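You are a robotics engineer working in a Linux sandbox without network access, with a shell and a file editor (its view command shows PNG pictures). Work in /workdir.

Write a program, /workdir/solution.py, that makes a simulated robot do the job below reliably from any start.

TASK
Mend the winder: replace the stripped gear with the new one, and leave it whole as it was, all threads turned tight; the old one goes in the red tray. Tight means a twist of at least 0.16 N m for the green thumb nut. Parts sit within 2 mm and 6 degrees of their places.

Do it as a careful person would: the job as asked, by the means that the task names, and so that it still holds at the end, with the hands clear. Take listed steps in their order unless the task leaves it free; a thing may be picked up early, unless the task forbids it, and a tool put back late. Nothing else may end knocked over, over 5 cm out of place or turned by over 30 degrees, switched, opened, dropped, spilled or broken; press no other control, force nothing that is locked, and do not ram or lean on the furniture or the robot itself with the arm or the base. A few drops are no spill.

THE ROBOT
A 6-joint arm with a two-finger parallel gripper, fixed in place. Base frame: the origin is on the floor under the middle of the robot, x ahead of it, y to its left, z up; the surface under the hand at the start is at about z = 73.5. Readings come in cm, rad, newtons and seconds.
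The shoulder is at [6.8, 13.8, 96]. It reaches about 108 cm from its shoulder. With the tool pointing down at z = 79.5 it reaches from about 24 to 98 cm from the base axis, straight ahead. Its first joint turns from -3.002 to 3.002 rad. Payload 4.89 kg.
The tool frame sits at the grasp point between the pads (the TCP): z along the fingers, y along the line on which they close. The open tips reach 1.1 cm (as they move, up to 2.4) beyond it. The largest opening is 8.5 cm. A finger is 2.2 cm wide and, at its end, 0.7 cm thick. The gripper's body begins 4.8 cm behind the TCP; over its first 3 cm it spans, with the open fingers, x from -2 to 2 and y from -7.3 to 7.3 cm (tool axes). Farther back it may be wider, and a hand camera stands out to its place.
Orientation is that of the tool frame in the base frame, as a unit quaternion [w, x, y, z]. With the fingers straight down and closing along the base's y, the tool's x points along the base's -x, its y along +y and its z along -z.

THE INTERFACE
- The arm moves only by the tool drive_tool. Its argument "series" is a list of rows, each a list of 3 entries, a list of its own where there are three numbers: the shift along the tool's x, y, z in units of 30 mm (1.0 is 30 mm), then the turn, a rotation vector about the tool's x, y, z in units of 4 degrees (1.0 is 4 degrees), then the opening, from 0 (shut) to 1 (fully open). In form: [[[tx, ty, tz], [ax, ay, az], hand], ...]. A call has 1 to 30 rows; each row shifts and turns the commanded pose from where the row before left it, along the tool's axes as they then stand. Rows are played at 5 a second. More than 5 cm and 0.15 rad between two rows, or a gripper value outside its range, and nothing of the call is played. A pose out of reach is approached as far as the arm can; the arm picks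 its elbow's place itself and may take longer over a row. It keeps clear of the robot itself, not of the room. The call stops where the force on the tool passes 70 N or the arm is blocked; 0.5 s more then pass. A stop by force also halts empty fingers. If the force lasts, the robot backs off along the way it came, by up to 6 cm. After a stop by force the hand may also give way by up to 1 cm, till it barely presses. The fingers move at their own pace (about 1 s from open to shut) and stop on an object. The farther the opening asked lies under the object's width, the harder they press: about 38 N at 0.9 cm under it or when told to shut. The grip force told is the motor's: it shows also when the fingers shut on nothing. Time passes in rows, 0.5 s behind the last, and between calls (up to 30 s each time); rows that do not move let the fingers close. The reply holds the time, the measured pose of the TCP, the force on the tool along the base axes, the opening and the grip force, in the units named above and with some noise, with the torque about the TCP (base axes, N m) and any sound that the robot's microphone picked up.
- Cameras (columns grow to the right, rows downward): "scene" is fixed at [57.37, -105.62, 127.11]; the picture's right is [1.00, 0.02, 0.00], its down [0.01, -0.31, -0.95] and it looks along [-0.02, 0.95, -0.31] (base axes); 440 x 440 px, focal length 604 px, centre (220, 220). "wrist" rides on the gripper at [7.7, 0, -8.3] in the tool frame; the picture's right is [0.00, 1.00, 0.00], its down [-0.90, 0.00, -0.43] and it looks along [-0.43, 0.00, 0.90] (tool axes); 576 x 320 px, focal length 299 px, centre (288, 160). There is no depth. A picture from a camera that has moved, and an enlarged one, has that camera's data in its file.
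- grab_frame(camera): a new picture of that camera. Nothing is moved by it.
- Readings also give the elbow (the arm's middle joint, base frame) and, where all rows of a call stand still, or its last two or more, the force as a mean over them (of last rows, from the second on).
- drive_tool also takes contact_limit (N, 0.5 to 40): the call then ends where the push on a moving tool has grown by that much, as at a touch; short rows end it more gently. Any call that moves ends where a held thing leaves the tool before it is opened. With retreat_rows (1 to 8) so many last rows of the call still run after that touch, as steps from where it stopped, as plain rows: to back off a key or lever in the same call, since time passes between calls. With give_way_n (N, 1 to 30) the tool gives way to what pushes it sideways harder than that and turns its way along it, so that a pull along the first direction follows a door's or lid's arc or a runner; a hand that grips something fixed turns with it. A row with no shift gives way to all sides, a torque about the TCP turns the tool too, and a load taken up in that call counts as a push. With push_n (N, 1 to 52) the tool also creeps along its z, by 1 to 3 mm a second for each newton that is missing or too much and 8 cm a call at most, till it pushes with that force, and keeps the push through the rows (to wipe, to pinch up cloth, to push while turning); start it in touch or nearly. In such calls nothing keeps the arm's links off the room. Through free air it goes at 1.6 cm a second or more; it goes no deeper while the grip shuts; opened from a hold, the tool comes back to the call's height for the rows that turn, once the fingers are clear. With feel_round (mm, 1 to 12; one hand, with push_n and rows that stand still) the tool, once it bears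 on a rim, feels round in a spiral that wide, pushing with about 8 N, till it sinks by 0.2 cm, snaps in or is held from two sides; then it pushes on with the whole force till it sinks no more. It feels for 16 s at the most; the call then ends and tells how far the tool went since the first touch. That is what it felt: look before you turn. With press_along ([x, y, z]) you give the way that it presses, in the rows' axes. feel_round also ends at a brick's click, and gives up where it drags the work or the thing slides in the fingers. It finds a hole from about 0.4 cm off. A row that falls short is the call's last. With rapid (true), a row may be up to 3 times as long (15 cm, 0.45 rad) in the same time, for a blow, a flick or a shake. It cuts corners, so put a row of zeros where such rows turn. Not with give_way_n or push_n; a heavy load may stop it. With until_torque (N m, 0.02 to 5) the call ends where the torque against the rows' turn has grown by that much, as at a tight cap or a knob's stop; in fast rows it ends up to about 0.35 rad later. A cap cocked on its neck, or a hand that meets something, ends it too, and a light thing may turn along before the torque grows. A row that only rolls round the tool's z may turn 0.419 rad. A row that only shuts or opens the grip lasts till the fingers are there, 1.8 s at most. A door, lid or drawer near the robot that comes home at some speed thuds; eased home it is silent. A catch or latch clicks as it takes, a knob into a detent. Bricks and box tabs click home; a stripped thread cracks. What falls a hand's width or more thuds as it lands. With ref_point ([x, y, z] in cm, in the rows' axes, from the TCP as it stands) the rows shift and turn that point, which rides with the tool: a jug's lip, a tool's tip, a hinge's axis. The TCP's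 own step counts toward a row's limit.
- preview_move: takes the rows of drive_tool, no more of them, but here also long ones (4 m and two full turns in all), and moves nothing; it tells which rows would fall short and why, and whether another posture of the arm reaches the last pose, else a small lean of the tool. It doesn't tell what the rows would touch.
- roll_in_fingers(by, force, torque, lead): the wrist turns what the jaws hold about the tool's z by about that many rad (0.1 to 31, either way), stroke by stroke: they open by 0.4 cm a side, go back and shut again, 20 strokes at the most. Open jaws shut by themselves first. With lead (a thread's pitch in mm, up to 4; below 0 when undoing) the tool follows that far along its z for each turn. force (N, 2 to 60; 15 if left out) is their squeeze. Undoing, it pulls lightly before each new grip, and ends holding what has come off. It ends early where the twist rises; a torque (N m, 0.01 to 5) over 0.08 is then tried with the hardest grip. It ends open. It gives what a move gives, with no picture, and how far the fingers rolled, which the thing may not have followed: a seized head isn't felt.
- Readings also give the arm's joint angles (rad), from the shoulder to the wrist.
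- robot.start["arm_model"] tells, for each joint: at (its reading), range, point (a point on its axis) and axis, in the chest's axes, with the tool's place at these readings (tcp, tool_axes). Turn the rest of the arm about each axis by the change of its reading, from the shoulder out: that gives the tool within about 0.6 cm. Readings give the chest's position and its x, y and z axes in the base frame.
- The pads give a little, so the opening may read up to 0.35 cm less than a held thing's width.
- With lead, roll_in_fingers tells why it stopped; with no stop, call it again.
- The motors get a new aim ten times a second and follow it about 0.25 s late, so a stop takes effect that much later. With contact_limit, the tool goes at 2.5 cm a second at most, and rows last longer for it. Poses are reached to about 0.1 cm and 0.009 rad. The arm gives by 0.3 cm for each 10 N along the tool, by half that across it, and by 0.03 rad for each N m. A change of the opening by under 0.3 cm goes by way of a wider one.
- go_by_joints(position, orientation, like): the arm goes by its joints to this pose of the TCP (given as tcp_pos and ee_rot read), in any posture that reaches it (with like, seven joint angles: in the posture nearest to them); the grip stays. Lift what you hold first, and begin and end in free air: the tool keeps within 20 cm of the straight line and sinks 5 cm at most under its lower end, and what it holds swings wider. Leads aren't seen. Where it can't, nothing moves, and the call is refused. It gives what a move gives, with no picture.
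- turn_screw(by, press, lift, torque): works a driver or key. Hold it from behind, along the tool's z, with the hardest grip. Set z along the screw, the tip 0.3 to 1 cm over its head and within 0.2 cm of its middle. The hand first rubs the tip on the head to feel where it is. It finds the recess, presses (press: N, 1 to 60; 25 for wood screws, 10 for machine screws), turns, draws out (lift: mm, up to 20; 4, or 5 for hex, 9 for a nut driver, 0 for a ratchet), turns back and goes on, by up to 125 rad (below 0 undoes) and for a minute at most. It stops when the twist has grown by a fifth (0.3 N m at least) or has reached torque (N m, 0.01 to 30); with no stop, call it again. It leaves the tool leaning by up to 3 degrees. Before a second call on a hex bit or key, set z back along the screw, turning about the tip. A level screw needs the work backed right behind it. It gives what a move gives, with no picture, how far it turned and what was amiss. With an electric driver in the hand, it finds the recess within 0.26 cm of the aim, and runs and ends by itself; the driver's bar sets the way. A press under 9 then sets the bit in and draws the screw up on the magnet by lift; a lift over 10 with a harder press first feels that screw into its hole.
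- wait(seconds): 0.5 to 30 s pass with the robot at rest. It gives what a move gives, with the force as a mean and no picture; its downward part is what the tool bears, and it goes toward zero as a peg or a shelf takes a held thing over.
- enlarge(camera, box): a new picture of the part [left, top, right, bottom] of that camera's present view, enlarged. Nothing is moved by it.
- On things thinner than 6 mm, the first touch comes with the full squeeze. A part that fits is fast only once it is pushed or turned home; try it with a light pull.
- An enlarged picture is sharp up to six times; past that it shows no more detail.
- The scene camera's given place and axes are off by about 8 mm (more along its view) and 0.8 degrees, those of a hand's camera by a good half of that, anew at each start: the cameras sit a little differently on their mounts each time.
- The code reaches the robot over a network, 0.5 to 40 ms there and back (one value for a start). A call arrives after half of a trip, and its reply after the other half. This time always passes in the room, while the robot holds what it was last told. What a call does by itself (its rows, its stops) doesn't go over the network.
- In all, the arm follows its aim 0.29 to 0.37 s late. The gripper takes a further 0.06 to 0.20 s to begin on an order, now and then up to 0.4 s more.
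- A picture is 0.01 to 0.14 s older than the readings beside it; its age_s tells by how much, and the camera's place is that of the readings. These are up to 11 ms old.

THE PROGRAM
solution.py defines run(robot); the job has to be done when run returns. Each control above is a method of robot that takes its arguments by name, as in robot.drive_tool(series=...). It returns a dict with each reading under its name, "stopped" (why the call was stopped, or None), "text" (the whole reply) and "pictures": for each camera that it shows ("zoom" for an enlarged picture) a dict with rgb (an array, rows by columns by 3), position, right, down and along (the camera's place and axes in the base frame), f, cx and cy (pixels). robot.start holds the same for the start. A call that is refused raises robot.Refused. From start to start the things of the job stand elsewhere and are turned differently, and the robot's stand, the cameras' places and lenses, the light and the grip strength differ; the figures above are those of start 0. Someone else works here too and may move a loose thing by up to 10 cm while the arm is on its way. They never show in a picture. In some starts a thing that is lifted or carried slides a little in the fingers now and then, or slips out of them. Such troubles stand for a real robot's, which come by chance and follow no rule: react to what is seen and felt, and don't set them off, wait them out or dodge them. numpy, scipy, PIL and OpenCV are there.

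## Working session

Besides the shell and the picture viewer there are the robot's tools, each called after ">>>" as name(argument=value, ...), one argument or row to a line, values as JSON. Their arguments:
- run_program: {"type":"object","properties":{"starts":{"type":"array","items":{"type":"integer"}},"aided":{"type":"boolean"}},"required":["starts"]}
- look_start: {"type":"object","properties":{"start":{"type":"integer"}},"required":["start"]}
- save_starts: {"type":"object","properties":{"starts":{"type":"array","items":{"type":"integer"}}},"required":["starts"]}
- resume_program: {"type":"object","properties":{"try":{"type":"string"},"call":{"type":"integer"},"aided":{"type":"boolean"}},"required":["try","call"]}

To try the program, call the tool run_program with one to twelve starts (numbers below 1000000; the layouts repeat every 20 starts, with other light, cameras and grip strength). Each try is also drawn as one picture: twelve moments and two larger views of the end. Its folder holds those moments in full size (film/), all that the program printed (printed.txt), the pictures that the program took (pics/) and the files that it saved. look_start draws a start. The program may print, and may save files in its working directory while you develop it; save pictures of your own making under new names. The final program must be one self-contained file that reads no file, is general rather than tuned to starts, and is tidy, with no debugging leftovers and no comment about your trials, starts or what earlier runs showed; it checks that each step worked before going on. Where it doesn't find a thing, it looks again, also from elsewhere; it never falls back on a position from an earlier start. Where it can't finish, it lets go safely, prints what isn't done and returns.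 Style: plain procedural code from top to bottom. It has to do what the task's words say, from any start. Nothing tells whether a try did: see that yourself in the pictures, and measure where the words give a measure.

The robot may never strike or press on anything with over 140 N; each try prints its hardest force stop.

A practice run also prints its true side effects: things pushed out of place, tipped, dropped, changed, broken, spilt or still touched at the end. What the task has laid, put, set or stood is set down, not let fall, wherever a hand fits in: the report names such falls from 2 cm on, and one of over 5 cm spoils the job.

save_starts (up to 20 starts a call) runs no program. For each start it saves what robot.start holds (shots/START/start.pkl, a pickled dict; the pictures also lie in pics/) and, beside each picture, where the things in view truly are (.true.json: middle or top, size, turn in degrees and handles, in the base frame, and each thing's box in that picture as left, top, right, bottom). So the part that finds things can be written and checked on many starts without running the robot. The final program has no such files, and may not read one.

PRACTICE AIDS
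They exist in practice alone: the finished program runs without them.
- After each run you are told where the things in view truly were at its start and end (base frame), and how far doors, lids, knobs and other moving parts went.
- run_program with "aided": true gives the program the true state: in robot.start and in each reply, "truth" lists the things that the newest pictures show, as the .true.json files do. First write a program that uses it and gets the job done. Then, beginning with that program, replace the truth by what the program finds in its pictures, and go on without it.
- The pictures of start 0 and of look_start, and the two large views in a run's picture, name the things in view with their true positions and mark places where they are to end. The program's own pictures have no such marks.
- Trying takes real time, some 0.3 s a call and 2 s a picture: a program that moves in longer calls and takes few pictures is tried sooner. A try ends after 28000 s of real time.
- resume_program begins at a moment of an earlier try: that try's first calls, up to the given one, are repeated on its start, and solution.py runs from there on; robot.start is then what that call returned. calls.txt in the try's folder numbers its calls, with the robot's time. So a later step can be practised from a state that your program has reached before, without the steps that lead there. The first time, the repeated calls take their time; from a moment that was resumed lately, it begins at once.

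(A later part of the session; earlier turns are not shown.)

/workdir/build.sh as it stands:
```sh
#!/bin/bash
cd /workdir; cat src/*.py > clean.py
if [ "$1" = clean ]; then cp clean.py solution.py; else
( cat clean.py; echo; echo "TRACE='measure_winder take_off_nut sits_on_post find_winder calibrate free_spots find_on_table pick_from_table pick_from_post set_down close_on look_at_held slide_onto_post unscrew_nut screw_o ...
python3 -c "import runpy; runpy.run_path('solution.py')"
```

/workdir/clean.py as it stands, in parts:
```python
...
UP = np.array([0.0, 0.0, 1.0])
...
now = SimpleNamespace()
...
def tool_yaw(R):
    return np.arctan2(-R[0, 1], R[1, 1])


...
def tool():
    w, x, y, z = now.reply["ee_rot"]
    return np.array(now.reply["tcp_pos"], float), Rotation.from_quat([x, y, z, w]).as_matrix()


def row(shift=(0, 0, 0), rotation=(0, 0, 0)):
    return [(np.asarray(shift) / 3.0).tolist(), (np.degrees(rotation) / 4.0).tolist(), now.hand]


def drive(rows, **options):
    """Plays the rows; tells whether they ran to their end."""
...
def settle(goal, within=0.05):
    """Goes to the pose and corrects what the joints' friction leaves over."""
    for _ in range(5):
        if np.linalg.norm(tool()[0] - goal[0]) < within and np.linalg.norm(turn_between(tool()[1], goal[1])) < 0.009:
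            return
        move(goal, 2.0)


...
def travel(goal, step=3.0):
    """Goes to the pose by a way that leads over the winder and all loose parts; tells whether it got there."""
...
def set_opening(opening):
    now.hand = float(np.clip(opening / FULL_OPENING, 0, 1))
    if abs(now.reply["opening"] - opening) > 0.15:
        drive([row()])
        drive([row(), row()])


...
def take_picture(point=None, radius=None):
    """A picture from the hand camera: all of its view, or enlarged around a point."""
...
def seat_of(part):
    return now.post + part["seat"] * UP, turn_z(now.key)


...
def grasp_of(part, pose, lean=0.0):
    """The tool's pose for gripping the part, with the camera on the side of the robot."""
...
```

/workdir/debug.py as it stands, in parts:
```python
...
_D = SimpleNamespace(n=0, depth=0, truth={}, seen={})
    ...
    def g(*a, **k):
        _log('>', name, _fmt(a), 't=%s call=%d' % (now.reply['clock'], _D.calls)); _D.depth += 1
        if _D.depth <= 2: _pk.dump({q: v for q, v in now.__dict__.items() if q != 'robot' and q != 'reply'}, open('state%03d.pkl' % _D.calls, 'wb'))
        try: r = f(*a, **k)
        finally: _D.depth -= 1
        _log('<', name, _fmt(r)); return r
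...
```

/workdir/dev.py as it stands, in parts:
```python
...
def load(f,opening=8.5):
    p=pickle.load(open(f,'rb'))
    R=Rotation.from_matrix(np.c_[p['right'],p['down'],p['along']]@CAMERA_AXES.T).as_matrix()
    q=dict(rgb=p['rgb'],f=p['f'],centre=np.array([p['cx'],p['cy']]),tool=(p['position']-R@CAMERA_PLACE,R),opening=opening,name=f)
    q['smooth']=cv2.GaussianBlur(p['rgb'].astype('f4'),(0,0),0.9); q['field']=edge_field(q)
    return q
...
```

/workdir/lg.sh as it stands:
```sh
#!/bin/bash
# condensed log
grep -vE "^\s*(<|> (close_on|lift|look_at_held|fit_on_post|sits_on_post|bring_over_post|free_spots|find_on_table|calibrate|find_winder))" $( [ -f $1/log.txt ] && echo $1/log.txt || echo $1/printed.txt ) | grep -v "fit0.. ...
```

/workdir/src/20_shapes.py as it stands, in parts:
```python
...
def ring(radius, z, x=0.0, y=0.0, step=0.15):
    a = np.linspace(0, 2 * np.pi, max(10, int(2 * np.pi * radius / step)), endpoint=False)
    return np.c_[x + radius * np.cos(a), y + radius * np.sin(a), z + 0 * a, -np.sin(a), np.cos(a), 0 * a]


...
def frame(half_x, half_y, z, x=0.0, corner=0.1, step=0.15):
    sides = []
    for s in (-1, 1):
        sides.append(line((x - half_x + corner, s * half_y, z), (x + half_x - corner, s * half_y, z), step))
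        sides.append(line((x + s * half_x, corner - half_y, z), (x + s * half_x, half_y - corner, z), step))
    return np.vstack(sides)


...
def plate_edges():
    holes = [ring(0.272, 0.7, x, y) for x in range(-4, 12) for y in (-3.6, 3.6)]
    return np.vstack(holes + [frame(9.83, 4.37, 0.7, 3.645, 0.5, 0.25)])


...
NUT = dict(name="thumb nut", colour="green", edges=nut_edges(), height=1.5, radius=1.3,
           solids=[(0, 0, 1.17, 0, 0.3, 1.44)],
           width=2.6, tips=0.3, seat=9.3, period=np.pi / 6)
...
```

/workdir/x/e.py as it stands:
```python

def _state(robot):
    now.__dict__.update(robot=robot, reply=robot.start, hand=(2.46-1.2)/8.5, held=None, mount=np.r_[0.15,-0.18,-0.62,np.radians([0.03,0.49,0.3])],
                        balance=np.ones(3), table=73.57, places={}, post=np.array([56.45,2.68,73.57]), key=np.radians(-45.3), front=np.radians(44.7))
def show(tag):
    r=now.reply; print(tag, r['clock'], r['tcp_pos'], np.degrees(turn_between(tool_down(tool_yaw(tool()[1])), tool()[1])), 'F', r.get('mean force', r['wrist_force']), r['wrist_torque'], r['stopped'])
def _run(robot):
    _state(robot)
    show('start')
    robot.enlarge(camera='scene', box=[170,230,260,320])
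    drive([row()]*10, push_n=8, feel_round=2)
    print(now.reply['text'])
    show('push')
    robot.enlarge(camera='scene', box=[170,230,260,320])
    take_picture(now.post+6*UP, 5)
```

View /workdir/v/a.png

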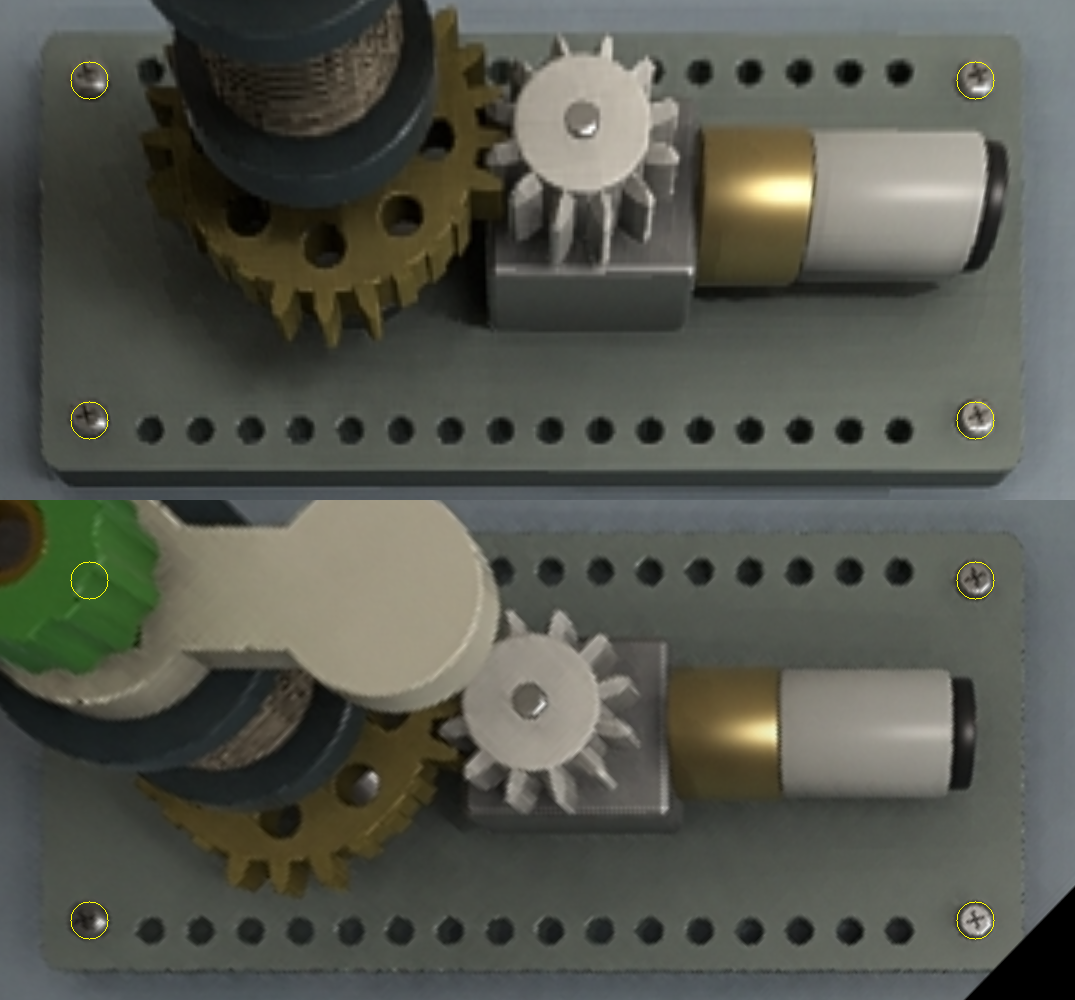

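```bash
cd /workdir && python3 - <<'EOF'
p='src/20_shapes.py'; s=open(p).read()
s=s.replace('''    return np.vstack(holes + [frame(9.83, 4.37, 0.7, 3.645, 0.5, 0.25)])''','''    screws = [ring(0.35, 0.75, x, y, 0.1) for x in (-5.2, 12.5) for y in (-3.4, 3.4)]
    return np.vstack(holes + screws + [frame(9.83, 4.37, 0.7, 3.645, 0.5, 0.25)])''')
open(p,'w').write(s)
EOF
cat > x/base.py <<'EOF'

import glob as _glob
def _state(robot, folder, call):
    f = [g for g in sorted(_glob.glob('/workdir/runs/%s/state*.pkl' % folder)) if int(g[-7:-4]) <= call][-1]
    d = _pk.load(open(f, 'rb'))
    SH = {s['name']: s for s in list(globals().values()) if isinstance(s, dict) and 'edges' in s and 'name' in s}
    if d.get('held'): d['held'] = SH[d['held']['name']]
    if 'stack' in d: d['stack'] = [SH[p['name']] if isinstance(p, dict) else p for p in d['stack']]
    now.__dict__.update(d, robot=robot, reply=robot.start); _D.calls = call
def show(tag):
    r=now.reply; print(tag, r['clock'], r['tcp_pos'], 'yaw %.1f' % np.degrees(tool_yaw(tool()[1])), 'F', r.get('mean force', r['wrist_force']), r['wrist_torque'], r['opening'], r['stopped'])
def truth(name):
    return [(t['centre'], t['yaw'], t['tilt']) for t in now.reply.get('truth', []) if t['name'] == name and 'centre' in t]
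EOF
cat x/base.py - > x/e.py <<'EOF'
def _run(robot):
    _state(robot, '011_start0', 282)
    set_opening(4.2)
    grasp = grasp_of(NUT, seat_of(NUT))
    travel((grasp[0] + 3 * UP, grasp[1])); settle(grasp); set_opening(0); take_picture()
    y0 = tool_yaw(tool()[1])
    for sign in (1, -1):
        for k in range(12 if sign > 0 else 22):
            drive([row(rotation=(0, 0, 0.012 * sign)), row(), row()])
            print('%.1f' % np.degrees(tool_yaw(tool()[1]) - y0), now.reply['wrist_torque'][2], truth('green thumb nut')[0][1], truth('hand crank')[0][1], now.reply['stopped'] or '', end=' | ')
        print()
EOF
./build.sh x/e.py; ./lg.sh runs/011_start0 | grep "^>"
```

```text
> measure_winder () t=0.0 call=0
> take_off_nut () t=33.1 call=27
> take_off (crank) t=270.3 call=53
> take_off (drum) t=319.1 call=82
> put_in_tray () t=374.3 call=111
> put_on (new gear) t=428.7 call=139
> put_on (drum) t=491.9 call=175
> put_on (crank) t=559.1 call=219
> put_on (thumb nut) t=618.3 call=255
```

>>> resume_program(
  try="011_start0",
  call=282,
  aided=true,
)

```text
start 0: the program ran to its end; ended at 853 s after 46 calls; force stops 0; side effects: tw nut is still touched; picture: runs/013_start0/film.png
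truly, at the start (base frame, cm): new gear middle [73.4, -8.7, 74.8], turned -101.0 degrees; string drum middle [56.4, 2.7, 80.5], turned -45.0 degrees; hand crank middle [56.1, 3.0, 83.6], turned -45.0 degrees; green thumb nut middle [56.4, 2.7, 83.5], turned -45.0 degrees; stripped gear middle [56.4, 2.7, 77.8], turned -45.0 degrees; red tray top [47.9, 25.3, 73.9], turned -45.0 degrees; red tray middle [47.9, 25.3, 74.9], turned -45.0 degrees; winder leaflet middle [73.6, 26.3, 86.8], turned -49.0 degrees
truly, at the end (base frame, cm): new gear middle [56.5, 2.7, 77.8], turned -135.0 degrees; string drum middle [56.5, 2.7, 80.5], turned -46.0 degrees; hand crank middle [56.2, 3.0, 83.6], turned -46.0 degrees; green thumb nut middle [56.4, 2.7, 83.7], turned 72.0 degrees; stripped gear middle [48.1, 25.4, 75.2], turned -45.0 degrees; red tray top [47.9, 25.3, 73.9], turned -45.0 degrees; red tray middle [47.9, 25.3, 74.9], turned -45.0 degrees; winder leaflet middle [73.6, 26.3, 86.8], turned -49.0 degrees
-0.5 0.04 67.0 -46.0  | -1.3 0.01 66.0 -46.0  | -1.9 0.03 66.0 -46.0  | -2.6 -0.02 65.0 -46.0  | -3.2 0.06 65.0 -46.0  | -4.2 0.04 63.0 -46.0  | -4.7 0.06 63.0 -46.0  | -5.3 0.01 62.0 -46.0  | -6.1 -0.01 61.0 -46.0  | -6.6 0.02 61.0 -46.0  | -7.6 0.03 59.0 -46.0  | -8.0 0.02 59.0 -46.0  | 
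-7.6 -0.01 59.0 -46.0  | -6.9 -0.02 60.0 -46.0  | -6.3 -0.01 61.0 -46.0  | -5.6 -0.02 61.0 -46.0  | -4.7 -0.04 62.0 -46.0  | -4.3 -0.01 62.0 -46.0  | -3.3 -0.01 63.0 -46.0  | -2.8 0.05 64.0 -46.0  | -2.3 -0.05 64.0 -46.0  | -1.4 0.01 65.0 -46.0  | -1.0 0.02 65.0 -46.0  | 0.1 0.0 66.0 -46.0  | 0.6 -0.02 66.0 -46.0  | 1.4 0.01 67.0 -46.0  | 1.9 -0.02 67.0 -46.0  | 2.8 0.0 68.0 -46.0  | 3.3 -0.03 69.0 -46.0  | 4.3 0.01 70.0 -46.0  | 4.7 -0.02 70.0 -46.0  | 5.6 -0.02 71.0 -46.0  | 6.2 -0.04 72.0 -46.0  | 6.9 -0.01 72.0 -46.0  | 
mount [ 0.11 -0.22 -0.64] [0.01 0.58 0.04] post [56.44  2.67 73.56] real s 152
```

```bash
cd /workdir && ls && cat build.sh && wc -l src/* && cat src/00_head.py src/10_geom.py src/20_shapes.py
```

```text
build.sh
cal0.py
cal1.py
cal2.py
cal3.py
clean.py
debug.py
dev.py
dims.py
g1.npy
lg.sh
lib.py
log.txt
m0.npy
m1.npy
mos.py
nutfit.py
old_shapes.py
ov.py
pics
runs
shots
solution.py
src
start0
t_cal.py
t_cal2.py
t_gear.py
t_held.py
t_s.py
v
x
#!/bin/bash
cd /workdir; cat src/*.py > clean.py
if [ "$1" = clean ]; then cp clean.py solution.py; else
( cat clean.py; echo; echo "TRACE='measure_winder take_off_nut sits_on_post find_winder calibrate free_spots find_on_table pick_from_table pick_from_post set_down close_on look_at_held slide_onto_post unscrew_nut screw_on_nut fit_on_post bring_over_post lift take_off put_on recover tighten_nut work_home put_in_tray stand_up'.split()"; cat debug.py; [ -n "$1" ] && cat "$1" ) > solution.py; fi
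python3 -c "import runpy; runpy.run_path('solution.py')"
   37 src/00_head.py
   57 src/10_geom.py
   93 src/20_shapes.py
  155 src/30_match.py
   79 src/40_arm.py
   82 src/50_look.py
  132 src/60_winder.py
  221 src/70_parts.py
   74 src/90_run.py
  930 total
"""Mends the string winder.

The hand camera finds the winder and is calibrated on the holes in its base plate. The thumb nut,
the crank and the drum are taken off the post and set on the table, and the stripped gear goes in
the red tray. Then the new gear, the drum, the crank and the nut go on, and the nut is tightened.
Each part is looked at just before it is gripped, in the fingers, and again where it was put.

Lengths are in cm and angles in rad. A pose is a pair of a place and a matrix of axes.
"""
from types import SimpleNamespace

import cv2
import numpy as np
from scipy.optimize import least_squares
from scipy.spatial.transform import Rotation

UP = np.array([0.0, 0.0, 1.0])
FULL_OPENING = 8.5
CAMERA_PLACE = np.array([7.7, 0.0, -8.24])
CAMERA_AXES = np.array([[0.0, -0.90283, -0.43], [1.0, 0.0, 0.0], [0.0, -0.43, 0.90283]])
CAMERA_FOCUS, CAMERA_CENTRE = 299.0, np.array([288.0, 160.0])
FAINT_EDGE = 3.0

TABLE_ABOUT = 73.5
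POST_TIP = 10.5
CLEAR_HEIGHT = 16.0
SURVEY_HEIGHT = 39.0
PITCH_MM = 1.25
NUT_TORQUE = 0.25

now = SimpleNamespace()


class Trouble(Exception):
    """The job cannot go on."""


# ---------------------------------------------------------------- geometry (cm, rad)

def turn_z(angle):
    return Rotation.from_euler("z", angle).as_matrix()


def turn(vector):
    return Rotation.from_rotvec(vector).as_matrix()


def turn_between(R0, R1):
    """The rotation vector, in R0's own axes, that leads from R0 to R1."""
    return Rotation.from_matrix(R0.T @ R1).as_rotvec()


def wrap(angle, period=2 * np.pi):
    return (angle + period / 2) % period - period / 2


def heading(angle):
    return np.array([np.cos(angle), np.sin(angle), 0.0])


def yaw_of(R):
    return np.arctan2(R[1, 0], R[0, 0])


def tilt_of(R):
    return np.arccos(np.clip(R[2, 2], -1, 1))


def at_height(point, z):
    return np.array([point[0], point[1], z])


def tool_down(yaw):
    """Fingers down, with the hand camera looking along the heading yaw."""
    return turn_z(yaw) @ np.diag([-1.0, 1.0, -1.0])


def tool_yaw(R):
    return np.arctan2(-R[0, 1], R[1, 1])


def compose(a, b):
    return a[0] + a[1] @ b[0], a[1] @ b[1]


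def inverse(a):
    return -a[1].T @ a[0], a[1].T


def tip_reach(opening):
    """How far the fingertips stand beyond the TCP; they swing on 5.75 cm links."""
    return np.sqrt(5.75 ** 2 - (opening / 2 - 0.55) ** 2) - 3.3


# ---------------------------------------------------------------- shapes of the things
# A shape has its origin in the middle of its foot. Its edges are rows of point and direction;
# its solids, rows of x, y, half length, half width (0: round), bottom and top, hide edges.

def ring(radius, z, x=0.0, y=0.0, step=0.15):
    a = np.linspace(0, 2 * np.pi, max(10, int(2 * np.pi * radius / step)), endpoint=False)
    return np.c_[x + radius * np.cos(a), y + radius * np.sin(a), z + 0 * a, -np.sin(a), np.cos(a), 0 * a]


def line(a, b, step=0.15):
    a, b = np.array(a, float), np.array(b, float)
    n = max(1, int(np.linalg.norm(b - a) / step))
    points = a + np.outer((np.arange(n) + 0.5) / n, b - a)
    return np.c_[points, np.tile((b - a) / np.linalg.norm(b - a), (n, 1))]


def frame(half_x, half_y, z, x=0.0, corner=0.1, step=0.15):
    sides = []
    for s in (-1, 1):
        sides.append(line((x - half_x + corner, s * half_y, z), (x + half_x - corner, s * half_y, z), step))
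        sides.append(line((x + s * half_x, corner - half_y, z), (x + s * half_x, half_y - corner, z), step))
    return np.vstack(sides)


def repeated(edges, count):
    turns = [turn_z(2 * np.pi * k / count) for k in range(count)]
    return np.vstack([np.c_[edges[:, :3] @ R.T, edges[:, 3:] @ R.T] for R in turns])


def gear_edges():
    tooth = np.vstack([line((2.75, -0.186, 0.8), (3.18, -0.095, 0.8), 0.2),
                       line((2.75, 0.186, 0.8), (3.18, 0.095, 0.8), 0.2),
                       line((3.22, -0.05, 0.8), (3.22, 0.05, 0.8))])
    return np.vstack([repeated(tooth, 24), repeated(ring(0.385, 0.8, 1.906), 8), ring(1.245, 1.98),
                      frame(0.69, 0.69, 2.5, step=0.08), ring(0.535, 2.6)])


def drum_edges():
    return np.vstack([ring(2.09, z) for z in (0.03, 0.76, 2.88, 3.35)]
                     + [frame(0.7, 0.7, z, step=0.06) for z in (3.4, 3.9)] + [ring(0.54, 4.0, step=0.1)])


def crank_edges():
    edges = [frame(0.76, 0.76, 0.79, step=0.08)]
    for z in (0.03, 0.79):
        boss, weight = ring(1.487, z), ring(1.385, z, 3.79)
        edges += [boss[abs(boss[:, 1]) > 0.9], weight[(abs(weight[:, 1]) > 0.9) | (weight[:, 0] > 4)]]
        for y in (-0.797, 0.797):
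            edges += [line((-5.0, y, z), (-1.4, y, z)), line((1.4, y, z), (2.55, y, z))]
    return np.vstack(edges)


def nut_edges():
    a = np.radians([-28, 0, 28])
    edges = [ring(0.57, 1.5, step=0.08), ring(0.425, 1.5, step=0.08)]
    for z in (0.36, 1.5):
        flute = np.c_[1.6 - 0.42 * np.cos(a), 0.42 * np.sin(a), z + 0 * a, np.sin(a), np.cos(a), 0 * a]
        rib = np.r_[1.285 * heading(np.pi / 12) + z * UP, heading(7 * np.pi / 12)]
        edges.append(repeated(np.vstack([flute, rib]), 12))
    return np.vstack(edges)


def plate_edges():
    holes = [ring(0.272, 0.7, x, y) for x in range(-4, 12) for y in (-3.6, 3.6)]
    screws = [ring(0.35, 0.75, x, y, 0.1) for x in (-5.2, 12.5) for y in (-3.4, 3.4)]
    return np.vstack(holes + screws + [frame(9.83, 4.37, 0.7, 3.645, 0.5, 0.25)])


# For a part: width is where the fingers hold it, tips how high over its foot they end, seat how
# high over the table its foot sits on the winder, and period the turn after which it looks the same.
NUT = dict(name="thumb nut", colour="green", edges=nut_edges(), height=1.5, radius=1.3,
           solids=[(0, 0, 1.17, 0, 0.3, 1.44)],
           width=2.6, tips=0.3, seat=9.3, period=np.pi / 6)
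CRANK = dict(name="crank", colour="cream", edges=crank_edges(), height=0.8, radius=6.0,
             solids=[(0, 0, 1.46, 0, 0, 0.74), (3.79, 0, 1.36, 0, 0, 0.74), (-1, 0, 4.5, 0.77, 0, 0.74),
                     (-5.2, 0, 0.75, 0, 0, 3.4)],
             width=3.0, tips=0.17, seat=8.4, period=2 * np.pi)
DRUM = dict(name="drum", colour="slate", edges=drum_edges(), height=4.0, radius=2.1,
            solids=[(0, 0, 2.06, 0, 0, 0.72), (0, 0, 1.55, 0, 0, 3), (0, 0, 2.06, 0, 2.7, 3.31),
                    (0, 0, 0.68, 0.68, 0, 3.86)],
            width=4.2, tips=0.25, seat=5.0, period=np.pi / 2)
NEW_GEAR = dict(name="new gear", colour="purple", edges=gear_edges(), height=2.6, radius=3.2,
                solids=[(0, 0, 1.2, 0, 0, 1.93), (0, 0, 0.66, 0.66, 0, 2.45)],
                width=2.46, tips=1.0, seat=3.0, period=np.pi / 2)
OLD_GEAR = dict(NEW_GEAR, name="stripped gear", colour="olive")
PLATE = dict(name="winder", edges=plate_edges(), height=1.4,
             solids=[(0, 0, 3.2, 0, 3, 3.8), (0, 0, 2.1, 0, 3, 8.4), (0, 0, 1.4, 0, 8, 10.8),
                     (-0.4, 0, 5.6, 1.2, 8.4, 9.2), (8, 0, 5.2, 1.6, 0.7, 3.8)])
TRAY = dict(name="red tray", colour="red", height=2.8, radius=8.5, period=np.pi,
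            edges=np.vstack([frame(6.47, 5.47, z, corner=1.2) for z in (0.05, 2.78)]),
            solids=[(0, 0, 6.42, 5.42, 0, 2.7)])
```

```bash
cd /workdir && cat src/30_match.py src/40_arm.py src/50_look.py
```

```text
# ---------------------------------------------------------------- matching shapes to pictures

def camera_of(picture, mount=None):
    """Place and axes (right, down, along) of the hand camera when it took the picture."""
    mount = now.mount if mount is None else mount
    return compose(picture["tool"], (CAMERA_PLACE + mount[:3], turn(mount[3:]) @ CAMERA_AXES))


def project(picture, points, mount=None):
    place, axes = camera_of(picture, mount)
    seen = (points - place) @ axes
    return picture["centre"] + picture["f"] * seen[..., :2] / np.maximum(seen[..., 2:], 0.1)


def point_at(picture, pixel, z):
    """The point at height z that this pixel shows."""
    place, axes = camera_of(picture)
    ray = axes @ np.append((np.asarray(pixel) - picture["centre"]) / picture["f"], 1.0)
    return place + ray * (z - place[2]) / min(ray[2], -1e-3)


def pixels_per_cm(picture, point):
    return picture["f"] / np.linalg.norm(camera_of(picture)[0] - point)


def sample(image, pixels):
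    grid = (pixels - 0.5).astype(np.float32)
    return cv2.remap(image, grid[..., 0], grid[..., 1], cv2.INTER_LINEAR)


def inside(points, solids):
    hit = np.zeros(points.shape[:-1], bool)
    for x, y, half_x, half_y, bottom, top in solids:
        dx, dy, z = points[..., 0] - x, points[..., 1] - y, points[..., 2]
        within = (abs(dx) < half_x) & (abs(dy) < half_y) if half_y else dx * dx + dy * dy < half_x ** 2
        hit |= within & (z > bottom) & (z < top)
    return hit


def finger_solids(opening):
    tip, half = tip_reach(opening), opening / 2
    return [row for s in (-1, 1) for row in (
        (0, s * (half + 0.33), 1.2, 0.42, tip - 4.0, tip + 0.05),
        (0, s * (half + 1.0), 0.9, 0.55, tip - 4.0, tip - 0.4),
        (0, s * (half + 3.0), 1.9, 2.9, -6.0, tip - 2.9))]


def in_sight(picture, points):
    """Which points lie in the picture and not behind the fingers."""
    pixels = project(picture, points)
    seen = ((pixels > 3) & (pixels < np.array(picture["rgb"].shape[1::-1]) - 3)).all(-1)
    place, axes = inverse(picture["tool"])
    eye = CAMERA_PLACE + now.mount[:3]
    rays = place + points @ axes.T - eye
    length = np.linalg.norm(rays, axis=-1, keepdims=True)
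    steps = np.minimum(np.arange(6.5, 14.5, 0.2), length - 0.1) / length
    return seen & ~inside(eye + steps[..., None] * rays[..., None, :], finger_solids(picture["opening"])).any(-1)


def visible_edges(picture, shape, pose):
    edges = shape["edges"]
    rays = pose[1].T @ (camera_of(picture)[0] - pose[0]) - edges[:, :3]
    rays /= np.linalg.norm(rays, axis=1, keepdims=True)
    steps = np.geomspace(0.15, 12, 22)[:, None]
    edges = edges[~inside(edges[:, None, :3] + steps * rays[:, None], shape["solids"]).any(1)]
    return edges[in_sight(picture, pose[0] + edges[:, :3] @ pose[1].T)]


def drawn(picture, edges, pose):
    """Pixels of the edge points, and the unit normals of the edges there."""
    points = pose[0] + edges[:, :3] @ pose[1].T
    pixels = project(picture, points)
    along = project(picture, points + 0.01 * edges[:, 3:] @ pose[1].T) - pixels
    return pixels, along[:, ::-1] * [1, -1] / np.linalg.norm(along, axis=1, keepdims=True)


def edge_field(picture):
    """Per pixel, the direction of the colour edge as a doubled angle, fading where it is faint."""
    smooth = picture["smooth"]
    gx, gy = cv2.Sobel(smooth, -1, 1, 0, scale=0.125), cv2.Sobel(smooth, -1, 0, 1, scale=0.125)
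    xx, yy, xy = (gx * gx).sum(2), (gy * gy).sum(2), (gx * gy).sum(2)
    return np.dstack([xx - yy, 2 * xy]) / (xx + yy + FAINT_EDGE ** 2)[..., None]


def doubled(normals):
    return np.c_[normals[:, 0] ** 2 - normals[:, 1] ** 2, 2 * normals[:, 0] * normals[:, 1]]


def agreement(picture, shape, pose):
    """From 0 to 1: how well the picture shows the shape's edges at this pose."""
    edges = visible_edges(picture, shape, pose)
    if len(edges) < 25:
        return 0.0
    pixels, normals = drawn(picture, edges, pose)
    return float((sample(picture["field"], pixels[None])[0] * doubled(normals)).sum(1).mean())


def search(picture, shape, poses, reach, grain, keep=4):
    """Slides the shape over the picture, up to reach cm from each pose; gives the best poses."""
    middle = poses[0][0] + poses[0][1][:, 2] * shape["height"] / 2
    scale = pixels_per_cm(picture, middle)
    field = cv2.GaussianBlur(picture["field"], (0, 0), max(0.6 * grain * scale, 0.5))
    span = np.arange(-round(reach / grain), round(reach / grain) + 1) * grain * scale
    shifts = np.stack(np.meshgrid(span, span), -1).reshape(-1, 2)
    found = []
    for pose in poses:
        edges = visible_edges(picture, shape, pose)
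        if len(edges) < 25:
            continue
        pixels, normals = drawn(picture, edges, pose)
        scores = sample(field, shifts[:, None] + pixels).reshape(len(shifts), -1) @ doubled(normals).ravel()
        moved = point_at(picture, project(picture, middle) + shifts[scores.argmax()], middle[2]) - middle
        found.append((scores.max() / (len(edges) + 25), (pose[0] + moved, pose[1])))
    found.sort(key=lambda entry: -entry[0])
    return [pose for _, pose in found[:keep]]


def edge_pairs(picture, shape, pose, reach):
    """For the shape's visible edge points, the picture's edges within reach cm across them."""
    edges = visible_edges(picture, shape, pose)
    if not len(edges):
        return np.zeros((0, 3)), np.zeros((0, 2)), np.zeros((0, 2))
    pixels, normals = drawn(picture, edges, pose)
    limit = max(reach * pixels_per_cm(picture, pose[0]), 1.6)
    across = np.arange(-limit - 0.5, limit + 0.51, 0.5)
    colours = sample(picture["smooth"], pixels[:, None] + across[:, None] * normals[:, None])
    slope = np.linalg.norm(colours[:, 2:] - colours[:, :-2], axis=2)
    peak = (slope[:, 1:-1] >= slope[:, 2:]) & (slope[:, 1:-1] > slope[:, :-2]) & (slope[:, 1:-1] > FAINT_EDGE / 2)
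    merit = peak * np.sqrt(slope[:, 1:-1]) * np.exp(-(across[2:-2] / limit) ** 2)
    rows = np.flatnonzero(peak.any(1))
    k = merit[rows].argmax(1)
    before, top, after = slope[rows, k], slope[rows, k + 1], slope[rows, k + 2]
    offset = across[k + 2] + 0.25 * (before - after) / (before - 2 * top + after)
    return edges[rows, :3], pixels[rows] + offset[:, None] * normals[rows], normals[rows]


def misfit(picture, pairs, pose, mount=None):
    points, pixels, normals = pairs
    return ((project(picture, pose[0] + points @ pose[1].T, mount) - pixels) * normals).sum(1)


def nudged(pose, change):
    return pose[0] + change[:3], turn(change[3:6]) @ pose[1]


def refine(picture, shape, pose, freedom, reaches=(0.16, 0.1, 0.06, 0.05)):
    """Draws the pose onto the picture's edges; freedom says how far it may shift and turn."""
    freedom, change = np.asarray(freedom), np.zeros(6)
    for reach in reaches:
        pairs = edge_pairs(picture, shape, nudged(pose, change * freedom), reach)
        change = least_squares(lambda x: np.r_[misfit(picture, pairs, nudged(pose, x * freedom)), x],
                               change, loss="soft_l1", f_scale=0.7, max_nfev=15).x
    return nudged(pose, change * freedom)


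# ---------------------------------------------------------------- moving the arm

def tool():
    w, x, y, z = now.reply["ee_rot"]
    return np.array(now.reply["tcp_pos"], float), Rotation.from_quat([x, y, z, w]).as_matrix()


def row(shift=(0, 0, 0), rotation=(0, 0, 0)):
    return [(np.asarray(shift) / 3.0).tolist(), (np.degrees(rotation) / 4.0).tolist(), now.hand]


def drive(rows, **options):
    """Plays the rows; tells whether they ran to their end."""
    for first in range(0, len(rows), 30):
        now.reply = now.robot.drive_tool(series=rows[first:first + 30], **options)
        if now.reply["stopped"]:
            return False
    return True


def turn_to(goal):
    """The turn about the vertical to the goal, the way round that the last joint allows."""
    place, axes = tool()
    swing = wrap(np.arctan2(goal[0][1], goal[0][0]) - np.arctan2(place[1], place[0]))
    wrist = now.reply["joint angles"][-1] + swing
    return wrist - wrap(wrist - (tool_yaw(goal[1]) - tool_yaw(axes)))


def move(goal, step=3.0, **options):
    """Goes straight to the pose, by step cm a row, and comes to rest there."""
    place, axes = tool()
    yaw = turn_to(goal)
    lean = turn_between(turn_z(yaw) @ axes, goal[1])
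    n = int(max(np.linalg.norm(goal[0] - place) / step, (abs(yaw) + np.linalg.norm(lean)) / 0.14)) + 1
    way = [turn_z(yaw * k / n) @ axes @ turn(lean * k / n) for k in range(n + 1)]
    rows = [row(a.T @ (goal[0] - place) / n, turn_between(a, b)) for a, b in zip(way, way[1:])]
    return drive(rows + [row(), row()], **options)


def settle(goal, within=0.05):
    """Goes to the pose and corrects what the joints' friction leaves over."""
    for _ in range(5):
        if np.linalg.norm(tool()[0] - goal[0]) < within and np.linalg.norm(turn_between(tool()[1], goal[1])) < 0.009:
            return
        move(goal, 2.0)


def go_to_height(z, step=2.0, **options):
    place, axes = tool()
    return move((at_height(place, z), axes), step, **options)


def travel(goal, step=3.0):
    """Goes to the pose by a way that leads over the winder and all loose parts; tells whether it got there."""
    clear = now.table + CLEAR_HEIGHT
    if tool()[0][2] < clear - 1 and not go_to_height(clear, step):
        return False
    if goal[0][2] >= clear:
        return move(goal, step)
    return move((at_height(goal[0], clear), goal[1]), step) and move(goal, 1.0, contact_limit=12)


def set_opening(opening):
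    now.hand = float(np.clip(opening / FULL_OPENING, 0, 1))
    if abs(now.reply["opening"] - opening) > 0.15:
        drive([row()])
        drive([row(), row()])


def in_reach(goal):
    """Whether the arm gets to the pose with a little to spare."""
    place, axes = tool()
    farther = goal[0] + 2.0 * heading(np.arctan2(goal[0][1], goal[0][0]))
    yaw = turn_to(goal)
    turned = turn_z(yaw) @ axes
    rows = [row(rotation=axes.T @ UP * yaw), row(turned.T @ (farther - place), turn_between(turned, goal[1]))]
    return "would fall short" not in now.robot.preview_move(series=rows)["text"]


# ---------------------------------------------------------------- looking

def take_picture(point=None, radius=None):
    """A picture from the hand camera: all of its view, or enlarged around a point."""
    if point is None:
        shot = now.robot.grab_frame(camera="wrist")["pictures"]["wrist"]
    else:
        view = dict(tool=tool(), f=CAMERA_FOCUS, centre=CAMERA_CENTRE)
        half = np.clip(radius * pixels_per_cm(view, point), 27, 160) * np.array([1.8, 1.0])
        middle = np.clip(project(view, point), half, 2 * CAMERA_CENTRE - half)
        box = [int(round(v)) for v in np.r_[middle - half, middle + half]]
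        shot = now.robot.enlarge(camera="wrist", box=box)["pictures"]["zoom"]
    axes = Rotation.from_matrix(np.c_[shot["right"], shot["down"], shot["along"]] @ CAMERA_AXES.T).as_matrix()
    picture = dict(rgb=shot["rgb"], f=shot["f"], centre=np.array([shot["cx"], shot["cy"]]),
                   tool=(tool()[0], axes), opening=now.reply["opening"],
                   smooth=cv2.GaussianBlur(shot["rgb"].astype(np.float32), (0, 0), 0.9))
    picture["field"] = edge_field(picture)
    return picture


def look_from(point, yaw, height, back, lean=0.0):
    """Puts the camera height cm over the table and back cm short of the point, or as near as it gets."""
    axes = tool_down(yaw) @ turn([0, -lean, 0])
    place = at_height(point, now.table + height) - back * heading(yaw) - axes @ CAMERA_PLACE
    for _ in range(20):
        if in_reach((place, axes)):
            break
        distance = np.linalg.norm(place[:2])
        place[:2] *= 1 + (2.5 if distance < 55 else -2.5) / distance
    travel((place, axes))


def coloured(rgb, colour):
    """Which pixels have this colour, once the light's tint is taken out."""
    r, g, b = np.moveaxis((rgb + 4.0) * now.balance, -1, 0)
    if colour == "green":
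        return (g > 1.25 * r) & (g > 1.3 * b)
    if colour == "purple":
        return (r > 1.3 * g) & (b > 1.15 * g)
    if colour == "red":
        return (r > 1.7 * g) & (r > 1.7 * b) & (b < 1.25 * g)
    if colour == "olive":
        return (r > 1.45 * b) & (g > 1.3 * b) & (r > 0.98 * g) & (r < 1.45 * g)
    if colour == "cream":
        return (r > 0.98 * b) & (r < 1.1 * g) & (g < 1.3 * b) & (g > 0.85 * np.median(g))
    return (b > 1.1 * r) & (g < 0.68 * np.median(g))


def spots_of(picture, colour, z, areas):
    """Points at height z under the patches of this colour whose area (cm2) lies within the range."""
    mask = cv2.morphologyEx(coloured(picture["smooth"], colour).astype(np.uint8), cv2.MORPH_CLOSE, np.ones((3, 3)))
    count, _, stats, centres = cv2.connectedComponentsWithStats(mask)
    spots = []
    for k in range(1, count):
        spot = point_at(picture, centres[k] + 0.5, z)
        if areas[0] < stats[k, cv2.CC_STAT_AREA] / pixels_per_cm(picture, spot) ** 2 < areas[1]:
            spots.append(spot)
    return spots


def upright_poses(shape, place, step):
    period = shape.get("period", 2 * np.pi)
    return [(place, turn_z(a)) for a in np.linspace(0, period, int(period / step) + 1, endpoint=False)]


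def best_fit(picture, shape, poses, reach, grain, freedom):
    """The best pose within reach of those given, and its agreement with the picture."""
    fits = [refine(picture, shape, pose, freedom, (max(1.5 * grain, 0.14), 0.1, 0.06, 0.05))
            for pose in search(picture, shape, poses, reach, grain)]
    return max(((pose, agreement(picture, shape, pose)) for pose in fits), key=lambda fit: fit[1],
               default=(poses[0], 0.0))


def shows_colour(picture, shape, pose):
    """Whether a fair part of the shape's edges lie at its own colour."""
    edges = visible_edges(picture, shape, pose)
    if len(edges) < 25:
        return False
    mask = cv2.dilate(coloured(picture["smooth"], shape["colour"]).astype(np.uint8), np.ones((7, 7)))
    return sample(mask, drawn(picture, edges, pose)[0][None]).mean() > 0.4
```

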